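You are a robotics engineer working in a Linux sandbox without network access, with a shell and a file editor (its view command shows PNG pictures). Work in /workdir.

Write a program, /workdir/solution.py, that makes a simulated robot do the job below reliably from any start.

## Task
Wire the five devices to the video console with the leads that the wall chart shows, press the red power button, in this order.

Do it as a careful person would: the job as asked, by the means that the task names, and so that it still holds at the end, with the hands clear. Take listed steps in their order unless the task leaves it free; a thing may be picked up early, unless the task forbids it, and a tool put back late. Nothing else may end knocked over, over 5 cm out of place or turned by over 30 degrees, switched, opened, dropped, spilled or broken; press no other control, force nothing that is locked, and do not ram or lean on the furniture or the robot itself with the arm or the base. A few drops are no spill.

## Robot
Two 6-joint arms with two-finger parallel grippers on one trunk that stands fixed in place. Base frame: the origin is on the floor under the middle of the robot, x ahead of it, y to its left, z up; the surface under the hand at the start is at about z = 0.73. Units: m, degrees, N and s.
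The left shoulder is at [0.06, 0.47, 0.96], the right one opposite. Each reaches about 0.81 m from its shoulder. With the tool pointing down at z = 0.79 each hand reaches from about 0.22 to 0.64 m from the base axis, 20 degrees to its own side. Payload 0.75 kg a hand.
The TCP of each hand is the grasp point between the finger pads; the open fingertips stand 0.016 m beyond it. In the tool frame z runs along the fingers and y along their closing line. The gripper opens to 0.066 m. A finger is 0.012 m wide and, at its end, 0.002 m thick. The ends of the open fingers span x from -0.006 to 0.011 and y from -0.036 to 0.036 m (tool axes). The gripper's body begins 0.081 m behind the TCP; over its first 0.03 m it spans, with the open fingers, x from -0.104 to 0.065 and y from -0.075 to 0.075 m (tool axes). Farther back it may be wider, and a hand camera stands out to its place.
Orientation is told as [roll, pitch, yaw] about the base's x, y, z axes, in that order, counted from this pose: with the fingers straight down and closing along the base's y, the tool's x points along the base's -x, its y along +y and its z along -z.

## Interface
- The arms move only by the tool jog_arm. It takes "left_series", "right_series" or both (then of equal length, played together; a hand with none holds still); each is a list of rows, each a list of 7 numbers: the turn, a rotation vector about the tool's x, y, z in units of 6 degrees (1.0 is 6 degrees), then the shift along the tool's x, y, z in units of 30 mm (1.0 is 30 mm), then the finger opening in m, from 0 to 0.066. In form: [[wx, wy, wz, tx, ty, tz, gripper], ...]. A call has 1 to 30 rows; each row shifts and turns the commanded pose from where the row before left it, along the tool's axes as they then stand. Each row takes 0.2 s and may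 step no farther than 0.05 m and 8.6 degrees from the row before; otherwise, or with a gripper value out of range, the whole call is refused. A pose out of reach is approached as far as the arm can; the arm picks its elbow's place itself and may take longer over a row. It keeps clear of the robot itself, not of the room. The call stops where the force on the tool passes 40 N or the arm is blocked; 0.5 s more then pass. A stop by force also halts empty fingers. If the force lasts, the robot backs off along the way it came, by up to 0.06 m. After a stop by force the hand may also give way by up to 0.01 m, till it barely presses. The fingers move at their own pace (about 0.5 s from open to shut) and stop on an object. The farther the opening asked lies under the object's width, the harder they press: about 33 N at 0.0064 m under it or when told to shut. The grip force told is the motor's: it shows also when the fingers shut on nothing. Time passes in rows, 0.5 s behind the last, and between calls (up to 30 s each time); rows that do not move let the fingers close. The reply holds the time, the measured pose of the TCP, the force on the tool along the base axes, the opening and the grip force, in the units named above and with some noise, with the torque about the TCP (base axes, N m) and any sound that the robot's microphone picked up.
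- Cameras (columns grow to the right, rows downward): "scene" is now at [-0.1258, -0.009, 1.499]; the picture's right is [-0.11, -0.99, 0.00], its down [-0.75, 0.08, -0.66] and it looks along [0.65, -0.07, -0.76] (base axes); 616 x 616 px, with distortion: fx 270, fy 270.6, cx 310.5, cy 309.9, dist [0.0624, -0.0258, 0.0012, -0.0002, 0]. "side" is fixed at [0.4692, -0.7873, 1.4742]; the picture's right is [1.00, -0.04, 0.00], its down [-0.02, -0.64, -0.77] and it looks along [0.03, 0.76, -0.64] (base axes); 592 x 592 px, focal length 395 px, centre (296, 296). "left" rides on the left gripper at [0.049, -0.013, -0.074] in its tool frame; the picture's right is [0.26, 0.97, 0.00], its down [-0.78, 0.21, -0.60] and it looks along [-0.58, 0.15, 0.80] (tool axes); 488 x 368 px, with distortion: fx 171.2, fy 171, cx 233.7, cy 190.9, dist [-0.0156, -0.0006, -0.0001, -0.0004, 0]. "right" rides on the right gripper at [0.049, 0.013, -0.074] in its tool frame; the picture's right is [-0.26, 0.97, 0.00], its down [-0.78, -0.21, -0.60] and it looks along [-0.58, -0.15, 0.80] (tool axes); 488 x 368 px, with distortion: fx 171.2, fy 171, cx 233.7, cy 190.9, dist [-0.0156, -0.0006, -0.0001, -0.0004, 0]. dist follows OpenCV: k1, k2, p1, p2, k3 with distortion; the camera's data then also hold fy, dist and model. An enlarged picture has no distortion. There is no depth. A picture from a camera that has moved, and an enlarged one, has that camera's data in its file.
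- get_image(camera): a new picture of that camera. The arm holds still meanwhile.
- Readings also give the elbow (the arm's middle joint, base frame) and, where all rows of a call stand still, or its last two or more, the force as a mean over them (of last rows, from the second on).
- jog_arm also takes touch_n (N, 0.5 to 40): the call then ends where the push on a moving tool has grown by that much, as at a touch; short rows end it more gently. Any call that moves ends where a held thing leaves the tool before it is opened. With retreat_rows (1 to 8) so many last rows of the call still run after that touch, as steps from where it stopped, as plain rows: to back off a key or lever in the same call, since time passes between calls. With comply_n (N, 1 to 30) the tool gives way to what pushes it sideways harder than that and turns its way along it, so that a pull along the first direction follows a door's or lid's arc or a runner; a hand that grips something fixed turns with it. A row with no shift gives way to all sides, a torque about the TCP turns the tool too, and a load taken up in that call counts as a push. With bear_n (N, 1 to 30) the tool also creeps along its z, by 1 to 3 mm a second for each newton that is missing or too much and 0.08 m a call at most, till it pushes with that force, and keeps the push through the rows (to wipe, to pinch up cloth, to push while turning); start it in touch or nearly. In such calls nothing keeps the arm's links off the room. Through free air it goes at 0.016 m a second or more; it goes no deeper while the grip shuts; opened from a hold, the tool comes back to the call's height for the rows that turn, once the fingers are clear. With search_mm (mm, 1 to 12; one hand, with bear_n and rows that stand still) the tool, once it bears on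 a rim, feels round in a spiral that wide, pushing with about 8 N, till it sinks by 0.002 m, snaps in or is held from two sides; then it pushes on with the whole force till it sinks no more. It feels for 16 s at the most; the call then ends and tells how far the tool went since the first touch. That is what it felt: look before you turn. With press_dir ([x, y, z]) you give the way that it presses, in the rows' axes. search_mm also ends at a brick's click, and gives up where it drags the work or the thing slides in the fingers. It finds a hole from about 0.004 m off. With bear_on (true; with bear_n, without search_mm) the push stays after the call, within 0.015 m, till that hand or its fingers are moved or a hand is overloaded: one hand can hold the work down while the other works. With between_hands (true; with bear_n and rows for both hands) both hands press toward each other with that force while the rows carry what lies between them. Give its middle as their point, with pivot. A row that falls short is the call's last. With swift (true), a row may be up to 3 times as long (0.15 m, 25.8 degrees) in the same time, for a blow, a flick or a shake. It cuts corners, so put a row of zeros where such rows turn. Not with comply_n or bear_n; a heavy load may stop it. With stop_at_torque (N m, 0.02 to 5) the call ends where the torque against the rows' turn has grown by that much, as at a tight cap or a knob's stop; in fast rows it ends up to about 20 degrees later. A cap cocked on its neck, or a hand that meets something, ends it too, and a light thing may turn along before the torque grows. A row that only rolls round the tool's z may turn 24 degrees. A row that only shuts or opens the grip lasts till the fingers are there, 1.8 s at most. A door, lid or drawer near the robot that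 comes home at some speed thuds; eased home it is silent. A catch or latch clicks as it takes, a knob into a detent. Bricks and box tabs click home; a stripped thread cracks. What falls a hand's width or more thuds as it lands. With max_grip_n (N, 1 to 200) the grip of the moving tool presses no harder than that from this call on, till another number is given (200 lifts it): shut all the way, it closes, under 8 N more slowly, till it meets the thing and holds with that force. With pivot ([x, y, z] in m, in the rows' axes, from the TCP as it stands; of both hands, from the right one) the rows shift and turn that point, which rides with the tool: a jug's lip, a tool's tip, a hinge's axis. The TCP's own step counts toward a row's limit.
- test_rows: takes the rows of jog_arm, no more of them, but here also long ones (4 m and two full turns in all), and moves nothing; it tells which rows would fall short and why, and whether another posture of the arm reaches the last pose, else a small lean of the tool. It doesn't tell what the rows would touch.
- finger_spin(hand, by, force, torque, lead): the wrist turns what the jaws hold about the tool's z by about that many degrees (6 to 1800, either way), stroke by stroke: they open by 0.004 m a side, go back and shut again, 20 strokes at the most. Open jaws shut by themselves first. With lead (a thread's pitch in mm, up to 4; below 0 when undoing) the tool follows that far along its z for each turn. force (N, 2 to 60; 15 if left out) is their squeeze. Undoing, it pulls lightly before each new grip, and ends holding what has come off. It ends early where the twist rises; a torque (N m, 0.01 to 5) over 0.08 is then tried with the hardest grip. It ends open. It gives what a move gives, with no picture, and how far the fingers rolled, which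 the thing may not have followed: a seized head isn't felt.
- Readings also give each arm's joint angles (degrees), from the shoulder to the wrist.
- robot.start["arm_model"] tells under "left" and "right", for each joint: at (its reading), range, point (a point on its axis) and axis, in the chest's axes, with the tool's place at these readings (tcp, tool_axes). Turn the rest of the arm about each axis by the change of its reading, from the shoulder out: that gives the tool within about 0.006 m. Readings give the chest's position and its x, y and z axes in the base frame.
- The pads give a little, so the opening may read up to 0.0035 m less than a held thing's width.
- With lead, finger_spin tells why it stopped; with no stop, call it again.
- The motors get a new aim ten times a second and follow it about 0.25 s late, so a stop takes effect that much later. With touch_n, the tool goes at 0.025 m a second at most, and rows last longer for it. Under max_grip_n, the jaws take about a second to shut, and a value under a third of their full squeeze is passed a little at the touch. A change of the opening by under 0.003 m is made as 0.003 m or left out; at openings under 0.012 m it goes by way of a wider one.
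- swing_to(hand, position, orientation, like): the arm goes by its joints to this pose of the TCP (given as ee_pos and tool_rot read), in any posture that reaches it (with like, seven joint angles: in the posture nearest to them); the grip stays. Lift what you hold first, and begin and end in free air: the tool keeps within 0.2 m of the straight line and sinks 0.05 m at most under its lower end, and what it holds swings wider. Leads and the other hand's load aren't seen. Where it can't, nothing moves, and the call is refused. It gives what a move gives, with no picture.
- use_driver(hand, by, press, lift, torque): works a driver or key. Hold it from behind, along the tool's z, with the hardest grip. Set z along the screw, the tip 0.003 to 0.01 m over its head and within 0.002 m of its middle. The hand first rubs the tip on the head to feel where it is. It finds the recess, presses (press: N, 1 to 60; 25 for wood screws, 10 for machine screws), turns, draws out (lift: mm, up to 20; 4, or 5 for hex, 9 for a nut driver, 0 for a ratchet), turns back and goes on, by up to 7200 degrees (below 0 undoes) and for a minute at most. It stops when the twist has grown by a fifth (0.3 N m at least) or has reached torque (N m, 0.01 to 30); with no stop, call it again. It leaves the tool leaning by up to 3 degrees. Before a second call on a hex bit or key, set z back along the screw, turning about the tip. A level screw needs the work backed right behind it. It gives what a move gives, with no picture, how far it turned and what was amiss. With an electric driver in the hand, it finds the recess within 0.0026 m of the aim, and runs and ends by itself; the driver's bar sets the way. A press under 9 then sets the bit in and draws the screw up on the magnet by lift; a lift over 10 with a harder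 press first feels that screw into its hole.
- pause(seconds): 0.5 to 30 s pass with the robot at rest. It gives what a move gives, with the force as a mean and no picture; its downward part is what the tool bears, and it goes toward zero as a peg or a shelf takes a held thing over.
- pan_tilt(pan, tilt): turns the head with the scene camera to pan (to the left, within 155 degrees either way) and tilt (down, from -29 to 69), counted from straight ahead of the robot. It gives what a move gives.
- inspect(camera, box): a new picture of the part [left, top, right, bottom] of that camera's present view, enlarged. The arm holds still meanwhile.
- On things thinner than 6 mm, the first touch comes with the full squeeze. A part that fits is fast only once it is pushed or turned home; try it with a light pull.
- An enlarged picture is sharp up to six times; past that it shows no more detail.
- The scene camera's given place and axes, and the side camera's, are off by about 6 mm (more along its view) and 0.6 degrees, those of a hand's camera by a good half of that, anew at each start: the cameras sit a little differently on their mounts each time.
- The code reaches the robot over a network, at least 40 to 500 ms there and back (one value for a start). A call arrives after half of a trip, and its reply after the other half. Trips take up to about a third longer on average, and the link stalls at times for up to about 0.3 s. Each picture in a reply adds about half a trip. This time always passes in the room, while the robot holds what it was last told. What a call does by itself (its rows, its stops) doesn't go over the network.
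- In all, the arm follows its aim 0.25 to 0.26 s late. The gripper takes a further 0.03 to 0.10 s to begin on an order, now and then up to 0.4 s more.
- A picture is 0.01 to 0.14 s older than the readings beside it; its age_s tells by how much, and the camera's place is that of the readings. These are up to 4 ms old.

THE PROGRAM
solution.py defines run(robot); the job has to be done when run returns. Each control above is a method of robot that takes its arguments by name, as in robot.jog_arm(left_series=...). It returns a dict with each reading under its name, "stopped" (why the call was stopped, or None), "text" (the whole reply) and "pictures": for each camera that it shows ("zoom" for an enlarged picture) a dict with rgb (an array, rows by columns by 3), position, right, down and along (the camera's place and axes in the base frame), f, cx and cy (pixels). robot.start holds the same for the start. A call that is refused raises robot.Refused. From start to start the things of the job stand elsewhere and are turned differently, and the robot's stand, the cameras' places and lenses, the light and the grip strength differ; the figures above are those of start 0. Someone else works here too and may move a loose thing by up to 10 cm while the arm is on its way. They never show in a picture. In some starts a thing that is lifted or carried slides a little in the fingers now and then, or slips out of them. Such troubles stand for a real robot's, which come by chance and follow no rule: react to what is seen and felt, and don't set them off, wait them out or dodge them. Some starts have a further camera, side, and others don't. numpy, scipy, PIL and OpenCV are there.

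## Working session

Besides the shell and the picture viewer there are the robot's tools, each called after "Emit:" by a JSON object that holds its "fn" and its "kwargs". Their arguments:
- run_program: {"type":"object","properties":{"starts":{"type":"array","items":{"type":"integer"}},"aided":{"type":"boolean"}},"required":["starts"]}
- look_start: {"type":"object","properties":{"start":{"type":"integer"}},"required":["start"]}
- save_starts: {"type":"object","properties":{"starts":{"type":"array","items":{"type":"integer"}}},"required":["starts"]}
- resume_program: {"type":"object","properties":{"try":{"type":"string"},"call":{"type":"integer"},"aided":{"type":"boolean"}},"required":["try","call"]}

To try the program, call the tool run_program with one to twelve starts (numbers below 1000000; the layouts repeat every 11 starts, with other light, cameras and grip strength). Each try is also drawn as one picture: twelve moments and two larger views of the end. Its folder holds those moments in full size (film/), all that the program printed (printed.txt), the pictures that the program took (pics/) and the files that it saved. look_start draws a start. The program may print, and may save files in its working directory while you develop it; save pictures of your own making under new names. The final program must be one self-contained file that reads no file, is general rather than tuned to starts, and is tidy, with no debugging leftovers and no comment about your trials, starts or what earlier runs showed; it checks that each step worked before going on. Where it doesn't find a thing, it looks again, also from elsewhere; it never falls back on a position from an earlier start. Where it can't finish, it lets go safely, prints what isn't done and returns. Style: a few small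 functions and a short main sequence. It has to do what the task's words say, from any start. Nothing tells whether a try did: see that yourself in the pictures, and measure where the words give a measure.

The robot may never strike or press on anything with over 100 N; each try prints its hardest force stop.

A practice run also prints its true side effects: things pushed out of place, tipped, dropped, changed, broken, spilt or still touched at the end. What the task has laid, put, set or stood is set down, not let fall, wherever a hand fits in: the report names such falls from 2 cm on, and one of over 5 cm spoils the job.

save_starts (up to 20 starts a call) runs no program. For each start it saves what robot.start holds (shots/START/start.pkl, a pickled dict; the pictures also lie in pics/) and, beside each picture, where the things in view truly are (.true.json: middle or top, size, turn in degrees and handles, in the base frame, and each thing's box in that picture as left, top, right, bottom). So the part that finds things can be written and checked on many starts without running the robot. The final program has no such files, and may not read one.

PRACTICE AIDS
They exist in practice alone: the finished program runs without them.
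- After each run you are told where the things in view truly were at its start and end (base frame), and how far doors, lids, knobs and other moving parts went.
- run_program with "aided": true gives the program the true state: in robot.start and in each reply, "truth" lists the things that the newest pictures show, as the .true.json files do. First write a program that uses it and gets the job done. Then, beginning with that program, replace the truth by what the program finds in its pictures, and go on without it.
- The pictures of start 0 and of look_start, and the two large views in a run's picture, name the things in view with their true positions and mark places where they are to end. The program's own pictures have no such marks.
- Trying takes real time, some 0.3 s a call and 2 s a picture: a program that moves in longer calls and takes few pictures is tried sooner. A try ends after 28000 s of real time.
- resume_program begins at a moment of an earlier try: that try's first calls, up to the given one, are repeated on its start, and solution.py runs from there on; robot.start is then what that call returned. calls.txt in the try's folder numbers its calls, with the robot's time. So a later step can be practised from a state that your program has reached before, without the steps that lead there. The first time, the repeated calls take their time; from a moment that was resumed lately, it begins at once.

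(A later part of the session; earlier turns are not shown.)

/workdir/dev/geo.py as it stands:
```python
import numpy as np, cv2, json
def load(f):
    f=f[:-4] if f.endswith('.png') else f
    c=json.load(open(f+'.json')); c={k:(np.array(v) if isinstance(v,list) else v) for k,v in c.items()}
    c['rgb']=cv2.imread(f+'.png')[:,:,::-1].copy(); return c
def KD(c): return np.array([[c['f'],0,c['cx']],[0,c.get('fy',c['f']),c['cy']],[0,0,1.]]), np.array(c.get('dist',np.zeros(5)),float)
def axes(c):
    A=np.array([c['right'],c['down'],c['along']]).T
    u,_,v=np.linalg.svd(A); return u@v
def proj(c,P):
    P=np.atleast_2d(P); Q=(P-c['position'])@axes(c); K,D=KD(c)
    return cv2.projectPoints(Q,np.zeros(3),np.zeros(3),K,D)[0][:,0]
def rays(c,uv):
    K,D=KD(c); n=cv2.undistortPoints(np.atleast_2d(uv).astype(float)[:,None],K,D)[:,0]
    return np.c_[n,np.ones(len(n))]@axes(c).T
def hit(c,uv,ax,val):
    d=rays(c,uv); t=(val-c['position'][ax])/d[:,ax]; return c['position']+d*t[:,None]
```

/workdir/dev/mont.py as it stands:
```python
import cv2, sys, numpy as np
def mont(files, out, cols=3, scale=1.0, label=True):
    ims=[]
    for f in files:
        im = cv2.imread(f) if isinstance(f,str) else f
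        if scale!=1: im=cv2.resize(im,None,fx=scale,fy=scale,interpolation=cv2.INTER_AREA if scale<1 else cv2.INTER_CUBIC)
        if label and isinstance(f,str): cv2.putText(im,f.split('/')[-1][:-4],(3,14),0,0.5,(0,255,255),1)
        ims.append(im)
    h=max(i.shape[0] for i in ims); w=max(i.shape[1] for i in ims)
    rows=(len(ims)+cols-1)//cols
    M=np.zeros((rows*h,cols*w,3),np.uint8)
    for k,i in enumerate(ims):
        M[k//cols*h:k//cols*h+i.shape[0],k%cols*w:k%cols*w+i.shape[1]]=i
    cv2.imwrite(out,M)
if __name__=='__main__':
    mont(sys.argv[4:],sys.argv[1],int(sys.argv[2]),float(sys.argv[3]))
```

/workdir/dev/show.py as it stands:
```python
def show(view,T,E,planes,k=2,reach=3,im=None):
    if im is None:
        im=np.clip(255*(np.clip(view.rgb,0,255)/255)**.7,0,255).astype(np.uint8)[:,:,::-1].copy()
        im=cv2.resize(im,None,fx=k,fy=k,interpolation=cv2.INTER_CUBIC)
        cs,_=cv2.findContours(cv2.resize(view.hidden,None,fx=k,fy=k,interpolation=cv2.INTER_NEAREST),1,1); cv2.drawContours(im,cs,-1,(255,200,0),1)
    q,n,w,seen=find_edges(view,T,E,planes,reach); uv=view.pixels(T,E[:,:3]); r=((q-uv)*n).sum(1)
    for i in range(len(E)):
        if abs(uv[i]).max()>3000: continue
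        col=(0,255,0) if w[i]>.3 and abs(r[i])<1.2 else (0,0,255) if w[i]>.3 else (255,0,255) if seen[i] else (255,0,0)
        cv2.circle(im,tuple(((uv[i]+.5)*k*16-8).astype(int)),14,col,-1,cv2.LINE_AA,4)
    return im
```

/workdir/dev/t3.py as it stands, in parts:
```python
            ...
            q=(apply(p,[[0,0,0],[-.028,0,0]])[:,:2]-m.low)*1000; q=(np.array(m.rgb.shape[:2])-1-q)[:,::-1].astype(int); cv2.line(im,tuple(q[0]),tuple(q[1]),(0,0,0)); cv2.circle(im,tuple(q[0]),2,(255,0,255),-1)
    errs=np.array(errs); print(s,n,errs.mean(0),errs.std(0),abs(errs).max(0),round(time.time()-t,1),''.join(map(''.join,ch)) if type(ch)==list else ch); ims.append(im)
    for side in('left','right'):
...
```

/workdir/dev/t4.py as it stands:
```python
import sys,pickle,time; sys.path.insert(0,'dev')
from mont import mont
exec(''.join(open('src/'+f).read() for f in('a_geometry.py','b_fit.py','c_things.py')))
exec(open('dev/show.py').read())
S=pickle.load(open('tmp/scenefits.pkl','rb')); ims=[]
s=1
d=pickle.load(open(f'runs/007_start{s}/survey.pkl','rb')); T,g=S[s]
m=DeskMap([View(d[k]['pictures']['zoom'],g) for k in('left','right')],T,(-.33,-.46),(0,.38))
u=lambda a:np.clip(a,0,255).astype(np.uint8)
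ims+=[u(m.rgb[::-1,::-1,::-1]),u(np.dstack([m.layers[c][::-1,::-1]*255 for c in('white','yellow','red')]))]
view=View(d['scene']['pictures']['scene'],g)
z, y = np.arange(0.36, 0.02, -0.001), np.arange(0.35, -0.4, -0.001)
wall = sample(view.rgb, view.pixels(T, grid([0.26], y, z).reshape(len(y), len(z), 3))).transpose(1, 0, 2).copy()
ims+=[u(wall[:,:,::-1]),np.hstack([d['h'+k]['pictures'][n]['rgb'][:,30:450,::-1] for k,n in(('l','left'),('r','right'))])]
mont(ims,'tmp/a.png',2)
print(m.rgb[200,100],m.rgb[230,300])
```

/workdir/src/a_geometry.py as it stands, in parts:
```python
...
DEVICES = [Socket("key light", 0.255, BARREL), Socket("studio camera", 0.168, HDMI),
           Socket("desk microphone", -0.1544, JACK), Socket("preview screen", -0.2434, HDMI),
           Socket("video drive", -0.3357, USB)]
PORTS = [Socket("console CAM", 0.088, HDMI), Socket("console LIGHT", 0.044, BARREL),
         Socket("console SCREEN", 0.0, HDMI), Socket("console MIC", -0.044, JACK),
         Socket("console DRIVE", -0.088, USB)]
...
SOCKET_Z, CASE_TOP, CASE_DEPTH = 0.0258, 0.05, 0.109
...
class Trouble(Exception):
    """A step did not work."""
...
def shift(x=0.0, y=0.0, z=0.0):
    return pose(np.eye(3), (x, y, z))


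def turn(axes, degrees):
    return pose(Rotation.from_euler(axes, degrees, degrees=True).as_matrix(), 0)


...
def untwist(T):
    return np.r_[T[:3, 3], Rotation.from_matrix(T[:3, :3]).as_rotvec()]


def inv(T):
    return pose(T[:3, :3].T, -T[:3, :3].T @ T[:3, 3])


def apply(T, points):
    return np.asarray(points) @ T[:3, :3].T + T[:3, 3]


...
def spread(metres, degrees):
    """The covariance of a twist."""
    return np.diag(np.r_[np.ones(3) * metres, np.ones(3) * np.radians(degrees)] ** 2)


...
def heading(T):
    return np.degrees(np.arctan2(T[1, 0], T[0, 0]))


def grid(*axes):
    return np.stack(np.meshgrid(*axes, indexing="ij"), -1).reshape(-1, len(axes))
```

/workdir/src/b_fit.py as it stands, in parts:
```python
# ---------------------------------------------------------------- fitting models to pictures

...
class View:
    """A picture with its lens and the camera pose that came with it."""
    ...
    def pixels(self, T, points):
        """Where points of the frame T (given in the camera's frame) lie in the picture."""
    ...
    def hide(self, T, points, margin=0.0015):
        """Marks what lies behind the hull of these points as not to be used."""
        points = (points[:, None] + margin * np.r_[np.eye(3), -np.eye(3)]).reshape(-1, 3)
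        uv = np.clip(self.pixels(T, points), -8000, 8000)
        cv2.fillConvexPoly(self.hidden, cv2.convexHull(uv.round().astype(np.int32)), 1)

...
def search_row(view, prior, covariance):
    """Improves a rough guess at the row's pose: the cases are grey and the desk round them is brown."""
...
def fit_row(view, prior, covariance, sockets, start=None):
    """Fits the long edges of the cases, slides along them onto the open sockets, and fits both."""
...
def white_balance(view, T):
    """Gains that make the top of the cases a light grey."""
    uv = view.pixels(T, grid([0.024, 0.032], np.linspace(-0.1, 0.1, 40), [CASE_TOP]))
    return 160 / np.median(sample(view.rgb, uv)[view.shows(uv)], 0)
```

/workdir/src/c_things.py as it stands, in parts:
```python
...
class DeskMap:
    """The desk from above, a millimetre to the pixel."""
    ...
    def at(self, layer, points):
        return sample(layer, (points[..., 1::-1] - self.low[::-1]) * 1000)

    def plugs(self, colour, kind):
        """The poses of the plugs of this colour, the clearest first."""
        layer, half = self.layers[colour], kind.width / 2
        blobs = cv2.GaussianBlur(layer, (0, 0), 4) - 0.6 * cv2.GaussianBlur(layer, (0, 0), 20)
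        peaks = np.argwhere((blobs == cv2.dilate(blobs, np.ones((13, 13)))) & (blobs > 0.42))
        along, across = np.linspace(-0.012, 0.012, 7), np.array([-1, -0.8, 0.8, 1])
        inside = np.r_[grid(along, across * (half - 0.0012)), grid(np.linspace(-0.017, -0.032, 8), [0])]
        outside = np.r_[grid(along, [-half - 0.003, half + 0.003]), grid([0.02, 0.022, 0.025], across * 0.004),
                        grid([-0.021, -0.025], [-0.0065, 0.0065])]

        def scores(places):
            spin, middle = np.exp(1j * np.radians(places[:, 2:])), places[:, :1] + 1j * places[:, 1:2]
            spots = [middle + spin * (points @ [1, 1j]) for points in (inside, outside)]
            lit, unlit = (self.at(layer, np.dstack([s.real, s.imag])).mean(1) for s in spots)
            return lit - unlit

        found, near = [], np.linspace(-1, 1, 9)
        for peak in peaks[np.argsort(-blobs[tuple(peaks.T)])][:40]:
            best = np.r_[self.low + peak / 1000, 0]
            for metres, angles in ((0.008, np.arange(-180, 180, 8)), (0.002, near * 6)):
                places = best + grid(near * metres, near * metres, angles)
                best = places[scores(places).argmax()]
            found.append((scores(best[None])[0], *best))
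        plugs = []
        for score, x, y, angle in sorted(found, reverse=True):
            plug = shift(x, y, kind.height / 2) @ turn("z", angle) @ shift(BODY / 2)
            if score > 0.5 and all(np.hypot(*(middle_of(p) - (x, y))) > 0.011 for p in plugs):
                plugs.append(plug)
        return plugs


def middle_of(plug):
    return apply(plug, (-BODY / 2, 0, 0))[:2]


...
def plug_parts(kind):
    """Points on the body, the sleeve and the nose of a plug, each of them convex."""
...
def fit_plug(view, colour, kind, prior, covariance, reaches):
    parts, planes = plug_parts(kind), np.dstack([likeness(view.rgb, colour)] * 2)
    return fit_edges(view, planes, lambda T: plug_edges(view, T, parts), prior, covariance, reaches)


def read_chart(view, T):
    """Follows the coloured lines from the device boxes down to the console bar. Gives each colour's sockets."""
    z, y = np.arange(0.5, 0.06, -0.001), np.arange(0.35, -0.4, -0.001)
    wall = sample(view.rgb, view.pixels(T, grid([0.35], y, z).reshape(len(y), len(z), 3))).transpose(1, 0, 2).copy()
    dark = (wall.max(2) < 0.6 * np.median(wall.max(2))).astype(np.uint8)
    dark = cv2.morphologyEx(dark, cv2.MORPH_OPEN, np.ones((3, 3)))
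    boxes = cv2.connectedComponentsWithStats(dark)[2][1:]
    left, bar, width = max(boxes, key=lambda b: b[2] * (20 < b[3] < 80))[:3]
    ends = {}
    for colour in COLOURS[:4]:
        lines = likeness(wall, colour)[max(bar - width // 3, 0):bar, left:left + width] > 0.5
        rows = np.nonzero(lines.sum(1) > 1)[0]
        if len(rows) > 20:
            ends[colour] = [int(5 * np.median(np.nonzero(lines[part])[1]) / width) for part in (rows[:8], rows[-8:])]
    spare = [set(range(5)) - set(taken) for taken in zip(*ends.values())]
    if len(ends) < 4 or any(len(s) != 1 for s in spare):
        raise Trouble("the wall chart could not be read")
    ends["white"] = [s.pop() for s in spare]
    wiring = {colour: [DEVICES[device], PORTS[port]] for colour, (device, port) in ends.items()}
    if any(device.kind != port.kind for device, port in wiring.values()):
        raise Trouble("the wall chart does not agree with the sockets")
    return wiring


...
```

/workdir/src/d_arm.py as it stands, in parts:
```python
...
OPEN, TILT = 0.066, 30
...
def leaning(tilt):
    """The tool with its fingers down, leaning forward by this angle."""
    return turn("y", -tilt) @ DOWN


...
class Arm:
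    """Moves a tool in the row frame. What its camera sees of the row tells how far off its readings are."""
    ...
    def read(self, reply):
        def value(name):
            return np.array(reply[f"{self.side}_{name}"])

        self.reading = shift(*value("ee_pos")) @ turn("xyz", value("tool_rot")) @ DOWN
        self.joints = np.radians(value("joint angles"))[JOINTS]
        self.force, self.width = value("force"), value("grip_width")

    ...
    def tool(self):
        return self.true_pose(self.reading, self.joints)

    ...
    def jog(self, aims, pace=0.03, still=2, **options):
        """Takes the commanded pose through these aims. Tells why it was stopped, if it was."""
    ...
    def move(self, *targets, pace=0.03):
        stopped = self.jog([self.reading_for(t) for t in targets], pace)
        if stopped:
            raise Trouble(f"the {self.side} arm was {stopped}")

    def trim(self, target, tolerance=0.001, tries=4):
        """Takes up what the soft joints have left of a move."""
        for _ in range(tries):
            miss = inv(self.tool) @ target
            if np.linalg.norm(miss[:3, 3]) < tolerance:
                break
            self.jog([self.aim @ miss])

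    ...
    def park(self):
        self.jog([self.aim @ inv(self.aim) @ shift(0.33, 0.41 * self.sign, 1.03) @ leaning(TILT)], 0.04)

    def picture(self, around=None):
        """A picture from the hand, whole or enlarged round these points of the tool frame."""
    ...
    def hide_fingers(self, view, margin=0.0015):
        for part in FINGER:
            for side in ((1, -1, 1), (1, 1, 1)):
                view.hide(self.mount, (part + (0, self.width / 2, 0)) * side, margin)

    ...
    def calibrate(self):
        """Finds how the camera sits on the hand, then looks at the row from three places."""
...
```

```bash
cd /workdir; python3 - <<'E'
s=open('src/c_things.py').read()
a=s.index("        along, across = np.linspace(-0.012"); b=s.index("        found, near = [], np")
s=s[:a]+'''        along = np.linspace(-0.012, 0.012, 7)
        patches = [grid(along, [half - 0.0012, half - 0.002]), grid(along, [0.0012 - half, 0.002 - half]),
                   grid(np.linspace(-0.017, -0.032, 14), [0]), grid(along, [-half - 0.003, half + 0.003]),
                   grid(along / 3, [-0.0065, 0.0065]) - (0.023, 0), grid(along / 3, [-0.003, 0.003]) + (0.023, 0)]

        def scores(places):
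            spin, middle = np.exp(1j * np.radians(places[:, 2:])), places[:, :1] + 1j * places[:, 1:2]
            spots = [middle + spin * (points @ [1, 1j]) for points in patches]
            left, right, cord, beside, behind, ahead = (self.at(layer, np.dstack([s.real, s.imag])).mean(1) for s in spots)
            return 0.7 * np.minimum(left, right) + 0.3 * cord - 0.6 * beside - 0.3 * behind - 0.2 * ahead

'''+s[b:]
s=s.replace("        plugs = []\n","        plugs = []; DBG.append((colour,sorted(np.round([f[0] for f in found],2).tolist())[::-1][:4]))\n")
open('src/c_things.py','w').write(s)
E
sed -i 's/^S=pickle/DBG=[];S=pickle/; s/ims.append(im)$/ims.append(im); print("DBG",[x[1] for x in DBG]); DBG.clear()/' dev/t3.py
python3 dev/t3.py | grep -v "^  "; sed -i 's/0.36, 0.02/0.5,0.06/; s/\[0.26\]/[0.35]/' dev/t4.py; python3 dev/t4.py; python3 -c "
import cv2; cv2.imwrite('tmp/a.png',cv2.imread('tmp/a.png')[440:,:760])"
```

```text
0 [2, 2, 2, 2, 3] [-15.2 -21.1   4.2] [ 54.0  68.6  16.0] [ 186.1  238.0   54.5] 0.6 the wall chart could not be read
DBG [[0.9900000095367432, 0.9800000190734863], [0.9900000095367432, 0.9800000190734863], [0.9700000286102295, 0.9599999785423279], [0.9700000286102295, 0.9100000262260437, 0.30000001192092896], [0.9300000071525574, 0.8899999856948853, 0.5199999809265137, 0.30000001192092896]]
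1 [2, 2, 2, 2, 4] [-30.9 -21.8   1.7] [ 74.0  59.4  20.3] [ 216.1  211.0   62.5] 0.5 the wall chart could not be read
DBG [[1.0, 0.9900000095367432], [1.0, 1.0, 0.30000001192092896, 0.30000001192092896], [1.0, 0.9900000095367432], [0.9900000095367432, 0.9900000095367432], [0.9700000286102295, 0.9399999976158142, 0.5299999713897705, 0.5099999904632568]]
2 [2, 2, 2, 2, 3] [-18.9 -30.0   6.6] [ 67.2  95.0  23.4] [ 231.5  330.5   80.5] 0.5 the wall chart could not be read
DBG [[0.9900000095367432, 0.9800000190734863], [0.9599999785423279, 0.9599999785423279], [0.949999988079071, 0.9300000071525574], [0.9399999976158142, 0.8999999761581421, 0.27000001072883606], [0.9800000190734863, 0.9800000190734863, 0.550000011920929, 0.3799999952316284]]
3 [2, 2, 2, 2, 3] [-15.6 -20.6   8.4] [ 56.9  65.4  25.5] [ 195.6  227.5   89.0] 0.4 the wall chart could not be read
DBG [[0.9900000095367432, 0.9800000190734863], [0.9900000095367432, 0.9900000095367432, 0.4699999988079071], [0.9700000286102295, 0.9599999785423279], [0.9900000095367432, 0.9700000286102295], [0.9900000095367432, 0.9800000190734863, 0.5199999809265137, 0.2800000011920929]]
4 [2, 2, 2, 2, 3] [-16.2 -20.3   7.4] [ 58.3  65.5  24.7] [ 200.6  227.5   85.5] 0.4 the wall chart could not be read
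DBG [[0.9900000095367432, 0.9800000190734863], [0.9800000190734863, 0.9800000190734863], [0.9800000190734863, 0.9800000190734863], [0.9800000190734863, 0.9800000190734863], [0.9900000095367432, 0.9900000095367432, 0.5099999904632568, 0.3199999928474426]]
5 [2, 2, 2, 2, 2] [ 2.1 -0.1 -0.1] [ 0.8  1.1  1.3] [ 4.0  1.8  2.0] 0.4 the wall chart could not be read
DBG [[0.9800000190734863, 0.9800000190734863], [0.9900000095367432, 0.9900000095367432], [0.9599999785423279, 0.9300000071525574], [0.9800000190734863, 0.9599999785423279], [0.9900000095367432, 0.9800000190734863, 0.46000000834465027, 0.2800000011920929]]
6 [2, 2, 2, 2, 3] [-14.7 -19.9   6.7] [ 55.1  63.4  20.2] [ 189.1  220.5   70.5] 0.4 the wall chart could not be read
DBG [[0.9900000095367432, 0.9900000095367432], [0.9900000095367432, 0.9900000095367432], [0.949999988079071, 0.9399999976158142], [0.949999988079071, 0.9399999976158142], [0.9800000190734863, 0.9800000190734863, 0.5299999713897705, 0.36000001430511475]]
7 [2, 2, 2, 2, 2] [ 2.1  0.3 -0.6] [ 0.9  1.6  1.6] [ 3.5  2.4  2.5] 0.4 the wall chart could not be read
DBG [[0.9200000166893005, 0.8500000238418579], [0.9900000095367432, 0.9900000095367432, 0.30000001192092896], [0.9599999785423279, 0.9599999785423279], [0.949999988079071, 0.9100000262260437, 0.30000001192092896], [0.9599999785423279, 0.9599999785423279, 0.46000000834465027, 0.33000001311302185]]
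8 [2, 2, 2, 2, 3] [-10.2 -20.6  -3.9] [ 39.6  67.3  12.9] [ 135.5  233.4   44.5] 0.4 the wall chart could not be read
DBG [[0.9900000095367432, 0.9900000095367432], [0.9900000095367432, 0.9800000190734863, 0.44999998807907104], [0.9700000286102295, 0.9599999785423279, 0.949999988079071], [0.949999988079071, 0.9399999976158142], [0.9200000166893005, 0.8500000238418579, 0.6200000047683716, 0.3499999940395355]]
9 [2, 2, 2, 2, 3] [-17.5 -20.5   4.6] [ 61.9  65.5  14.5] [ 213.1  227.5   50.0] 0.4 the wall chart could not be read
DBG [[0.9900000095367432, 0.9800000190734863], [0.9800000190734863, 0.9800000190734863], [1.0, 0.9900000095367432], [0.9800000190734863, 0.9800000190734863], [0.9200000166893005, 0.8700000047683716, 0.5099999904632568, 0.36000001430511475]]
10 [2, 2, 2, 2, 3] [-11.7 -20.8   7.7] [ 45.7  66.6  24.6] [ 156.1  231.5   85.5] 0.4 the wall chart could not be read
DBG [[0.9900000095367432, 0.9800000190734863], [0.9900000095367432, 0.9900000095367432], [0.9399999976158142, 0.9100000262260437], [0.9700000286102295, 0.9599999785423279], [0.9900000095367432, 0.9900000095367432, 0.5199999809265137, 0.3100000023841858]]
[ 34.642357  57.42508  103.769196] [203.74222 201.79868 192.85988]
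```

View /workdir/tmp/a.png

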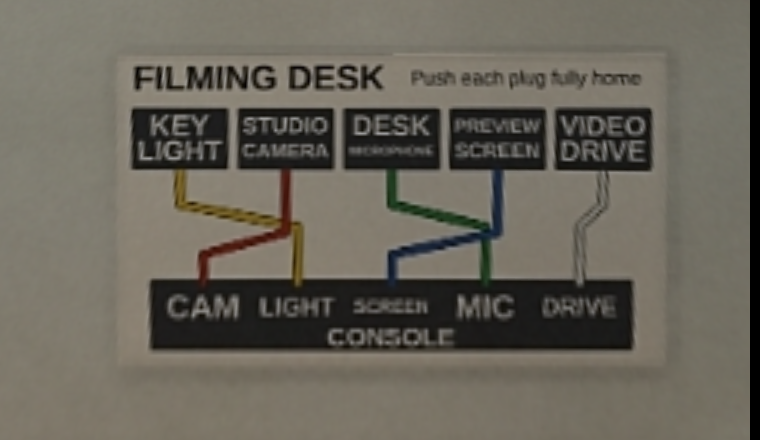

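```bash
cd /workdir; python3 - <<'E'
s=open('src/c_things.py').read()
import re
s=re.sub(r"plugs = \[\]; DBG.*\n","plugs = []\n",s).replace("score > 0.5","score > 0.65").replace("left:left + width] > 0.5","left:left + width] > 0.4")
open('src/c_things.py','w').write(s)
s=open('src/d_arm.py').read()
s=s.replace("self.aim @ inv(self.aim) @ ","")
open('src/d_arm.py','w').write(s)
E
cat > src/e_job.py <<'E'
# ---------------------------------------------------------------- the desk as the head camera sees it

class Desk:
    """Finds the row and reads the chart, maps the leads, and keeps track of the filled sockets."""

    def __init__(self, robot):
        self.robot, self.gains, self.filled = robot, 1.0, {}
        for tilt in (45, 52, 38):
            robot.pan_tilt(pan=0, tilt=tilt)
            self.camera = View(robot.get_image(camera="scene")["pictures"]["scene"])
            self.seen = inv(self.camera.pose) @ shift(0.53, 0, 0.73)
            view, rough = self.enlarged((-0.1, 0.2), (-0.5, 0.45), (0, 0.05)), spread((0.04, 0.06, 0.012), (0.7, 0.7, 2))
            fit = fit_row(view, self.seen, rough, DEVICES + PORTS, search_row(view, self.seen, rough))
            if fit.share > 0.85:
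                break
        else:
            raise Trouble("the console was not found")
        self.seen, self.gains = fit.pose, white_balance(view, fit.pose)
        row = view.pose @ fit.pose
        self.row = shift(*row[:3, 3]) @ turn("z", heading(row))
        self.wiring = read_chart(self.enlarged((0.35,), (-0.35, 0.3), (0.1, 0.48)), self.seen)

    def enlarged(self, *spans):
        uv = self.camera.pixels(self.seen, grid(*spans))
        middle, half = (uv.min(0) + uv.max(0)) / 2, max(np.ptp(uv, axis=0).max() / 2, 30)
        box = np.clip(np.r_[middle - half, middle + half], 0, self.camera.size[0]).astype(int).tolist()
        return View(self.robot.inspect(camera="scene", box=box)["pictures"]["zoom"], self.gains)

    def survey(self):
        views = [self.enlarged((-0.28, 0.02), span, (0,)) for span in ((-0.05, 0.4), (-0.48, -0.03))]
        return DeskMap(views, self.seen, (-0.33, -0.46), (0, 0.39))

    def open_sockets(self):
        return [s for s in DEVICES + PORTS if s not in self.filled]


# ---------------------------------------------------------------- handling a plug

def grip_on(kind, tilt=TILT, back=0.016):
    """The tool in a plug's frame: the pads this far behind the body's front, the fingertips at the desk."""
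    tip = 0.016 * np.cos(np.radians(tilt)) + 0.006 * np.sin(np.radians(tilt))
    return shift(-back - 0.004, 0, tip + 0.0005 - kind.height / 2) @ leaning(tilt)


def hand_view(arm, desk, around=None):
    view = arm.picture(around)
    arm.hide_fingers(view)
    return view


def spot(arm, desk, colour, kind, plug):
    """Finds a lying plug with the hand's camera."""
    view = hand_view(arm, desk)
    arm.locate(view, desk.open_sockets())
    middle = middle_of(plug)
    near = DeskMap([view], arm.mount @ inv(arm.tool), middle - 0.06, middle + 0.06)
    print("near", [(np.round(middle_of(p) - middle, 4), round(heading(p) - heading(plug))) for p in near.plugs(colour, kind)])
    view = hand_view(arm, desk, apply(inv(arm.tool) @ plug, grid((-0.06, 0.03), (-0.035, 0.035), (0,))))
    seen = arm.mount @ inv(arm.tool)
    fit = fit_plug(view, colour, kind, seen @ plug, spread((0.005, 0.005, 0.001), (0.5, 1, 5)), (24, 16, 10, 6, 4, 3))
    return inv(seen) @ fit.pose


def pick(arm, desk, colour, kind, plug):
    grip = grip_on(kind)
    arm.opening = OPEN
    arm.move(shift(z=0.1) @ plug @ grip, shift(z=0.04) @ plug @ grip)
    plug = spot(arm, desk, colour, kind, plug)
    plug = shift(*plug[:3, 3]) @ turn("z", heading(plug))
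    arm.opening = kind.width + 0.014
    arm.move(shift(z=0.015) @ plug @ grip)
    arm.trim(shift(z=0.013) @ plug @ grip)
    arm.jog([arm.aim @ inv(arm.tool) @ plug @ grip], 0.008)
    arm.trim(plug @ grip, 0.001, 2)
    arm.grip(0)
    held = inv(arm.tool) @ plug
    print("held", untwist(grip @ held) * 1000, arm.width)
    return held


def held_fit(arm, desk, colour, kind, held):
    view = arm.picture(apply(held, grid((-0.045, 0.03), (-0.03, 0.03), (0,))))
    fit = fit_plug(view, colour, kind, arm.mount @ held, spread((0.002, 0.001, 0.001), (1, 2, 1.5)), (12, 8, 5, 3, 3))
    print("fit", untwist(inv(arm.mount @ held) @ fit.pose) * 1000, fit.share)
    return view, inv(arm.mount) @ fit.pose


def present(arm, desk, colour, kind, held, socket):
    mouth = shift(-kind.nose, socket.y, SOCKET_Z)
    start = arm.tool @ held
    arm.move(shift(z=0.035) @ start @ inv(held), shift(-0.015, 0, 0.018) @ mouth @ inv(held), shift(-0.012) @ mouth @ inv(held), pace=0.02)
    for gap in (0.006, 0.004):
        view = hand_view(arm, desk)
        view.hide(arm.mount @ held, np.vstack(plug_parts(kind)))
        arm.locate(view, desk.open_sockets())
        view, held = held_fit(arm, desk, colour, kind, held)
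        arm.hide_fingers(view)
        view.hide(arm.mount @ held, np.vstack(plug_parts(kind)))
        arm.locate(view, desk.open_sockets())
        arm.trim(shift(-gap) @ mouth @ inv(held), 0.0007, 6)
    return held


def run(robot):
    arms = [Arm(robot, side) for side in ("left", "right")]
    for arm in arms:
        arm.park()
    desk = Desk(robot)
    lying = desk.survey()
    for arm, colour, k in ((arms[0], "red", 1),):
        kind = desk.wiring[colour][0].kind
        arm.row = desk.row
        arm.calibrate()
        plug = sorted(lying.plugs(colour, kind)[:2], key=lambda p: -p[1, 3])[k]
        held = pick(arm, desk, colour, kind, plug)
        _, held = held_fit(arm, desk, colour, kind, held)
        socket = desk.wiring[colour][0]
        held = present(arm, desk, colour, kind, held, socket)
        experiment(arm, desk, colour, kind, held, socket)
E
cat > dev/dbg.py <<'E'


# ======================= development only =======================
import pickle as _pk, os as _os, sys as _sys, json as _js, traceback as _tb, copy as _cp
np.set_printoptions(precision=2, suppress=True, linewidth=220, floatmode='fixed', sign=' ')
K6 = np.r_[[1e3] * 3, [180 / np.pi] * 3]
def tw(T): return untwist(T) * K6
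class Tape:
    def __init__(s, robot, folder=None, upto=0, logname='log.txt'):
        s.robot, s.calls, s.upto, s.old, s.log = robot, [], upto, None, open(logname, 'w')
        if folder:
            s.old = _pk.load(open(folder + '/tape.pkl', 'rb')); s.start = s.old['start']; s.upto = min(upto, len(s.old['calls']))
        else: s.start = robot.start
        s.folder = folder; s.Refused = robot.Refused if robot else KeyError
    def __getattr__(s, name):
        def call(**kw):
            n = len(s.calls)
            if n < s.upto:
                nm, okw, r, src = s.old['calls'][n]; src = src or s.folder
                assert nm == name, f'tape diverged at call {n + 1}: {nm} vs {name}'
                s.calls.append((nm, okw, r, src))
                if isinstance(r, str): raise s.Refused(r)
                r = _cp.deepcopy(r)
                for cam, p in r['pictures'].items(): p['rgb'] = cv2.imread(f'{src}/pics/{p["file"]}')[:, :, ::-1].copy()
                return r
            if s.robot is None: raise SystemExit('tape ended')
            try: r = getattr(s.robot, name)(**kw)
            except s.Refused as e:
                s.calls.append((name, kw, str(e), None)); raise
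            t = dict(r); t['pictures'] = {c: dict({k: v for k, v in p.items() if k != 'rgb'}, file=f'{n + 2:03d}_{c}.png') for c, p in r['pictures'].items()}
            s.calls.append((name, kw, t, None))
            if r.get('stopped'): say('   STOP', r['stopped'][:150])
            for l in r['text'].split('\n'):
                if any(w in l for w in ('sound', 'click', 'thud', 'heard', 'microphone')): say('   HEARD', l[:150])
            return r
        return call
    def save(s): _pk.dump(dict(start=s.start, calls=s.calls), open('tape.pkl', 'wb')); s.log.flush()
TAPE = None; FITS = []
def say(*a):
    TAPE.log.write(f'[{len(TAPE.calls)}] ' + ' '.join(str(round(float(x), 4)) if isinstance(x, (float, np.floating)) else str(x) for x in a) + '\n'); TAPE.log.flush()
_print = print
def print(*a): say(*a)
_locate = Arm.locate
def locate(self, view, sockets, search=False):
    before = self.tool; ok = _locate(self, view, sockets, search); f = FITS[-1][4]
    say('  locate', self.side[0], ok, (self.tool[:3, 3] * 1e3).round().astype(int), 'moved', (self.tool[:3, 3] - before[:3, 3]) * 1e3, tw(self.tool @ inv(before))[3:], 'share', round(f.share, 2))
    return ok
Arm.locate = locate
_fit_edges = fit_edges
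def fit_edges(view, planes, edges_at, prior, covariance, reaches, start=None):
    f = _fit_edges(view, planes, edges_at, prior, covariance, reaches, start)
    if TAPE.robot is not None: del FITS[:]
    v = _cp.copy(view); v.hidden = view.hidden.copy()
    FITS.append((len(TAPE.calls), v, planes, edges_at(f.pose), f, _sys._getframe(1).f_code.co_name, prior))
    return f
_run = run
def run(robot):
    global TAPE
    TAPE = Tape(robot, *RESUME)
    try: _run(TAPE)
    except Exception: _print(_tb.format_exc()[-1500:]); say(_tb.format_exc())
    finally: TAPE.save()
E
cat > dev/build.py <<'E'
import sys,glob,os
# build.py [final] [resume-folder call]
core=''.join(open(f).read() for f in sorted(glob.glob('/workdir/src/*.py')))
a=sys.argv[1:]
if a[:1]!=['final']:
    core+='\n'+(open('/workdir/dev/exp.py').read() if os.path.exists('/workdir/dev/exp.py') else '')+open('/workdir/dev/dbg.py').read()
    core+=f"RESUME = {('/workdir/runs/'+a[0],int(a[1])) if a else ()!r}\n"
if __name__=='__main__': open('/workdir/solution.py','w').write(core); compile(core,'solution.py','exec')
E
cat > dev/exp.py <<'E'
def tip(arm,held,kind,socket):
    T=inv(shift(0,socket.y,SOCKET_Z))@arm.tool@held@shift(kind.nose); return tw(T)
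def experiment(arm, desk, colour, kind, held, socket):
    say('tip',tip(arm,held,kind,socket),arm.force)
E
cat > dev/replay.py <<'E'
import sys,os; sys.path.insert(0,'/workdir/dev')
from mont import mont
def replay(folder,upto=10**6,src=None):
    argv=sys.argv; sys.argv=['x']; import importlib,build; importlib.reload(build); sys.argv=argv
    G={}; exec(compile(open(src).read() if src else build.core,'core','exec'),G); exec(open('/workdir/dev/show.py').read(),G)
    G['TAPE']=G['Tape'](None,'/workdir/runs/'+folder,upto,'/workdir/tmp/replay.txt')
    try: G['_run'](G['TAPE'])
    except (SystemExit,AssertionError) as e: print(e)
    return G
def overlay(G,fit,k=2,crop=None):
    import cv2
    n,v,planes,E,f,who,prior=fit; im=G['show'](v,f.pose,E,planes,k)
    if crop: h,w=im.shape[:2]; im=im[int(h*crop[1]):int(h*crop[3]),int(w*crop[0]):int(w*crop[2])].copy()
    cv2.putText(im,f'{n} {who} {f.share:.2f}',(5,20),0,.7,(0,255,255),2); return im
E
python3 dev/build.py && python3 - <<'E'
import sys,pickle; sys.path.insert(0,'dev')
exec(''.join(open('src/'+f).read() for f in('a_geometry.py','b_fit.py','c_things.py')))
from geo import load
T,g=pickle.load(open('tmp/scenefits.pkl','rb'))[0]
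print(read_chart(View(load('runs/002_start0/pics/006_zoom'),g),T))
E
```

```text
Traceback (most recent call last):
  File "<stdin>", line 5, in <module>
  File "<string>", line 382, in read_chart
Trouble: the wall chart could not be read
```

```bash
cd /workdir; python3 - <<'E'
import sys,pickle; sys.path.insert(0,'dev')
exec(''.join(open('src/'+f).read() for f in('a_geometry.py','b_fit.py','c_things.py')).replace("    ends = {}\n","    ends = {}; print(left,bar,width,boxes[boxes[:,4]>2000])\n").replace("    spare = [","    print(ends)\n    spare = ["))
from geo import load
T,g=pickle.load(open('tmp/scenefits.pkl','rb'))[0]
print(read_chart(View(load('runs/002_start0/pics/006_zoom'),g),T))
E
```

```text
133 106 97 [[  133   106    97    63  4625]
 [  239   106    96    64  4231]
 [  345   106   147   127  5652]
 [  450   106    97    71  4292]
 [  556   106    97    63  4015]
 [  151   235   482   114 29144]]
{}Traceback (most recent call last):
  File "<stdin>", line 5, in <module>
  File "<string>", line 383, in read_chart
Trouble: the wall chart could not be read
```

```bash
cd /workdir; python3 - <<'E'
s=open('src/c_things.py').read()
a=s.index("    dark = cv2.morphologyEx(dark"); b=s.index("    ends = {}")
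s=s[:a]+'''    left, bar, width, _ = cv2.boundingRect(cv2.morphologyEx(dark[:350], cv2.MORPH_OPEN, np.ones((3, 301))))
'''+s[b:]
open('src/c_things.py','w').write(s)
import sys,pickle; sys.path.insert(0,'dev')
exec(''.join(open('src/'+f).read() for f in('a_geometry.py','b_fit.py','c_things.py')))
from geo import load
T,g=pickle.load(open('tmp/scenefits.pkl','rb'))[0]
print({k:[s.name for s in v] for k,v in read_chart(View(load('runs/002_start0/pics/006_zoom'),g),T).items()})
E
python3 dev/build.py
```

```text
{'red': ['studio camera', 'console CAM'], 'yellow': ['key light', 'console LIGHT'], 'green': ['desk microphone', 'console MIC'], 'blue': ['preview screen', 'console SCREEN'], 'white': ['video drive', 'console DRIVE']}
```

Emit:
{"fn": "run_program", "kwargs": {"starts": [0], "aided": true}}

```text
start 0: the program ran to its end; ended at 44 s after 39 calls; force stops 0; side effects: live red lead b is still touched; picture: runs/008_start0/film.png
truly, at the start (base frame, m): yellow lead middle [0.317, -0.094, 0.732]; yellow plug middle [0.415, -0.008, 0.736], turned -64.0 degrees; yellow plug middle [0.446, -0.073, 0.736], turned -64.0 degrees; red lead middle [0.35, 0.24, 0.732]; red plug middle [0.462, 0.307, 0.735], turned -75.0 degrees; red plug middle [0.48, 0.237, 0.735], turned -75.0 degrees; green lead middle [0.345, 0.039, 0.732]; green plug middle [0.437, 0.134, 0.736], turned -59.0 degrees; green plug middle [0.473, 0.072, 0.736], turned -59.0 degrees; blue lead middle [0.295, -0.353, 0.732]; blue plug middle [0.398, -0.274, 0.735], turned -68.0 degrees; blue plug middle [0.424, -0.34, 0.735], turned -68.0 degrees; white lead middle [0.289, -0.223, 0.732]; white plug middle [0.382, -0.133, 0.735], turned -62.0 degrees; white plug middle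 [0.416, -0.196, 0.735], turned -62.0 degrees; red power button middle [0.591, -0.063, 0.789], slid to -0.0 (shut 0.0, open 0.003)
truly, at the end (base frame, m): yellow lead middle [0.317, -0.094, 0.732]; yellow plug middle [0.415, -0.008, 0.736], turned -64.0 degrees; yellow plug middle [0.446, -0.073, 0.736], turned -64.0 degrees; red lead middle [0.359, 0.222, 0.738]; red plug middle [0.462, 0.307, 0.735], turned -75.0 degrees; red plug middle [0.497, 0.177, 0.758], turned -89.0 degrees; green lead middle [0.345, 0.039, 0.732]; green plug middle [0.437, 0.134, 0.736], turned -59.0 degrees; green plug middle [0.473, 0.072, 0.736], turned -59.0 degrees; blue lead middle [0.295, -0.353, 0.732]; blue plug middle [0.398, -0.274, 0.735], turned -68.0 degrees; blue plug middle [0.424, -0.34, 0.735], turned -68.0 degrees; white lead middle [0.289, -0.223, 0.732]; white plug middle [0.382, -0.133, 0.735], turned -62.0 degrees; white plug middle [0.416, -0.196, 0.735], turned -62.0 degrees; red power button middle [0.591, -0.063, 0.789], slid to -0.0 (shut 0.0, open 0.003)
truly, parts that move: red power button slides from 0 (shut) to 3 (open) mm: -0 at the start, -0 to -0 on the way, -0 at the end
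```

```bash
cd /workdir; cat runs/008_start0/log.txt; cat > dev/v1.py <<'E'
import sys; sys.path.insert(0,'dev')
from replay import *
G=replay(sys.argv[1]); F=G['FITS']; last={}
for f in F: last[(f[0],f[5])]=f
F=list(last.values()); print([(f[0],f[5][4:7]) for f in F])
lo,hi=int(sys.argv[2]),int(sys.argv[3]); who=sys.argv[4] if len(sys.argv)>4 else ''
mont([overlay(G,f) for f in F if lo<=f[0]<=hi and who in f[5]][:12],'tmp/a.png',3,.62)
E
python3 dev/v1.py 008_start0 18 39
```

```text
[14]   locate l True [-205  159  243] moved [-14.21  -5.72   4.15] [ 0.14 -2.21 -2.22] share 0.9
[14]   locate l True [-156  100  168] moved [ 0.14  6.47 -0.01] [-0.28  0.03 -0.95] share 0.91
[14]   locate l True [-126  190  122] moved [-0.03 -1.02  0.37] [ 0.09 -0.16 -0.39] share 0.93
[16]   locate l True [-50 226  65] moved [-1.35  2.32  0.95] [-0.04  0.09  0.15] share 0.75
[16] near [(array([ 0.00, -0.00]), 0)]
[23] held [ 1.84 -1.79  0.38 -7.35 -4.37 -5.95] 0.0189
[24] fit [ -0.91   0.63  -0.80  -3.21 -16.40  -6.46] 0.4419
[26]   locate l False [-46 170  41] moved [ 0.00  0.00  0.00] [ 0.00  0.00  0.00] share 0.55
[27] fit [  0.26   0.22  -0.13  -1.34 -10.35   6.15] 0.4615
[27]   locate l False [-46 170  41] moved [ 0.00  0.00  0.00] [ 0.00  0.00  0.00] share 0.35
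[34]   locate l True [-35 170  38] moved [-0.65  0.14  0.45] [ 0.05 -0.01 -0.08] share 0.6
[35] fit [ 0.36  0.15 -0.19 -0.14 -4.25  1.75] 0.5
[35]   locate l False [-35 170  38] moved [ 0.00  0.00  0.00] [ 0.00  0.00  0.00] share 0.4
[39] tip [-4.03  0.18  0.31 -0.01  0.28 -0.13] [-0.10 -0.10 -1.20][ WARN:0@1.383] global loadsave.cpp:275 findDecoder imread_('/workdir/runs/008_start0/pics/013_left.png'): can't open/read file: check file path/integrity
Traceback (most recent call last):
  File "/workdir/dev/v1.py", line 3, in <module>
    G=replay(sys.argv[1]); F=G['FITS']; last={}
  File "/workdir/dev/replay.py", line 7, in replay
    try: G['_run'](G['TAPE'])
         ~~~~~~~~~^^^^^^^^^^^
  File "core", line 699, in run
  File "core", line 573, in calibrate
  File "core", line 536, in picture
  File "core", line 734, in call
TypeError: 'NoneType' object is not subscriptable
```

View /workdir/tmp/a.png

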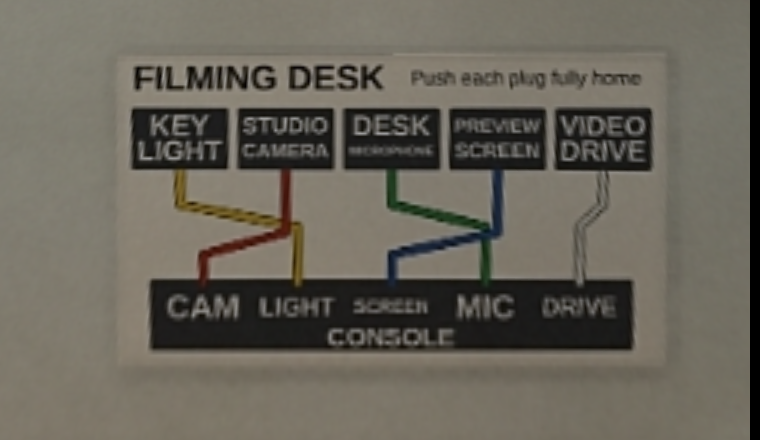

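```bash
cd /workdir; ls runs/008_start0/pics/*.png | xargs -n1 basename | tr '\n' ' '; python3 - <<'E'
s=open('dev/dbg.py').read()
s=s.replace('''                for cam, p in r['pictures'].items(): p['rgb'] = cv2.imread(f'{src}/pics/{p["file"]}')[:, :, ::-1].copy()
''','''                for cam, p in r['pictures'].items():
                    own = [i for i, c in enumerate(s.old['calls']) if (c[3] or s.folder) == src and not isinstance(c[2], str) and c[2]['pictures']]
                    files = sorted((f for f in _os.listdir(src + '/pics') if f.endswith('.png')), key=lambda f: int(f.split('_')[0]))
                    total = _pk.load(open(src + '/tape.pkl', 'rb'))['calls'] if src not in s.counts else None
                    if total: s.counts[src] = [i for i, c in enumerate(total) if c[3] is None and not isinstance(c[2], str) and c[2]['pictures']]
                    p['rgb'] = cv2.imread(f'{src}/pics/' + files[s.counts[src].index(n) - len(s.counts[src])])[:, :, ::-1].copy()
''').replace("        s.folder = folder;","        s.counts = {}; s.folder = folder;")
s='\n'.join(l for l in s.split('\n') if not l.strip().startswith('own = '))
open('dev/dbg.py','w').write(s)
E
python3 dev/v1.py 008_start0 15 39
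```

```text
000_left.png 000_right.png 000_scene.png 000_side.png 005_scene.png 006_zoom.png 007_zoom.png 008_zoom.png 009_zoom.png 011_left.png 014_left.png 016_left.png 019_left.png 020_zoom.png 028_zoom.png 031_left.png 032_zoom.png 040_left.png 041_zoom.png [(5, 'row'), (10, 'fin'), (12, 'fin'), (14, 'fin'), (14, 'row'), (16, 'row'), (17, 'plu'), (24, 'plu'), (26, 'row'), (27, 'plu'), (27, 'row'), (34, 'row'), (35, 'plu'), (35, 'row')]
```

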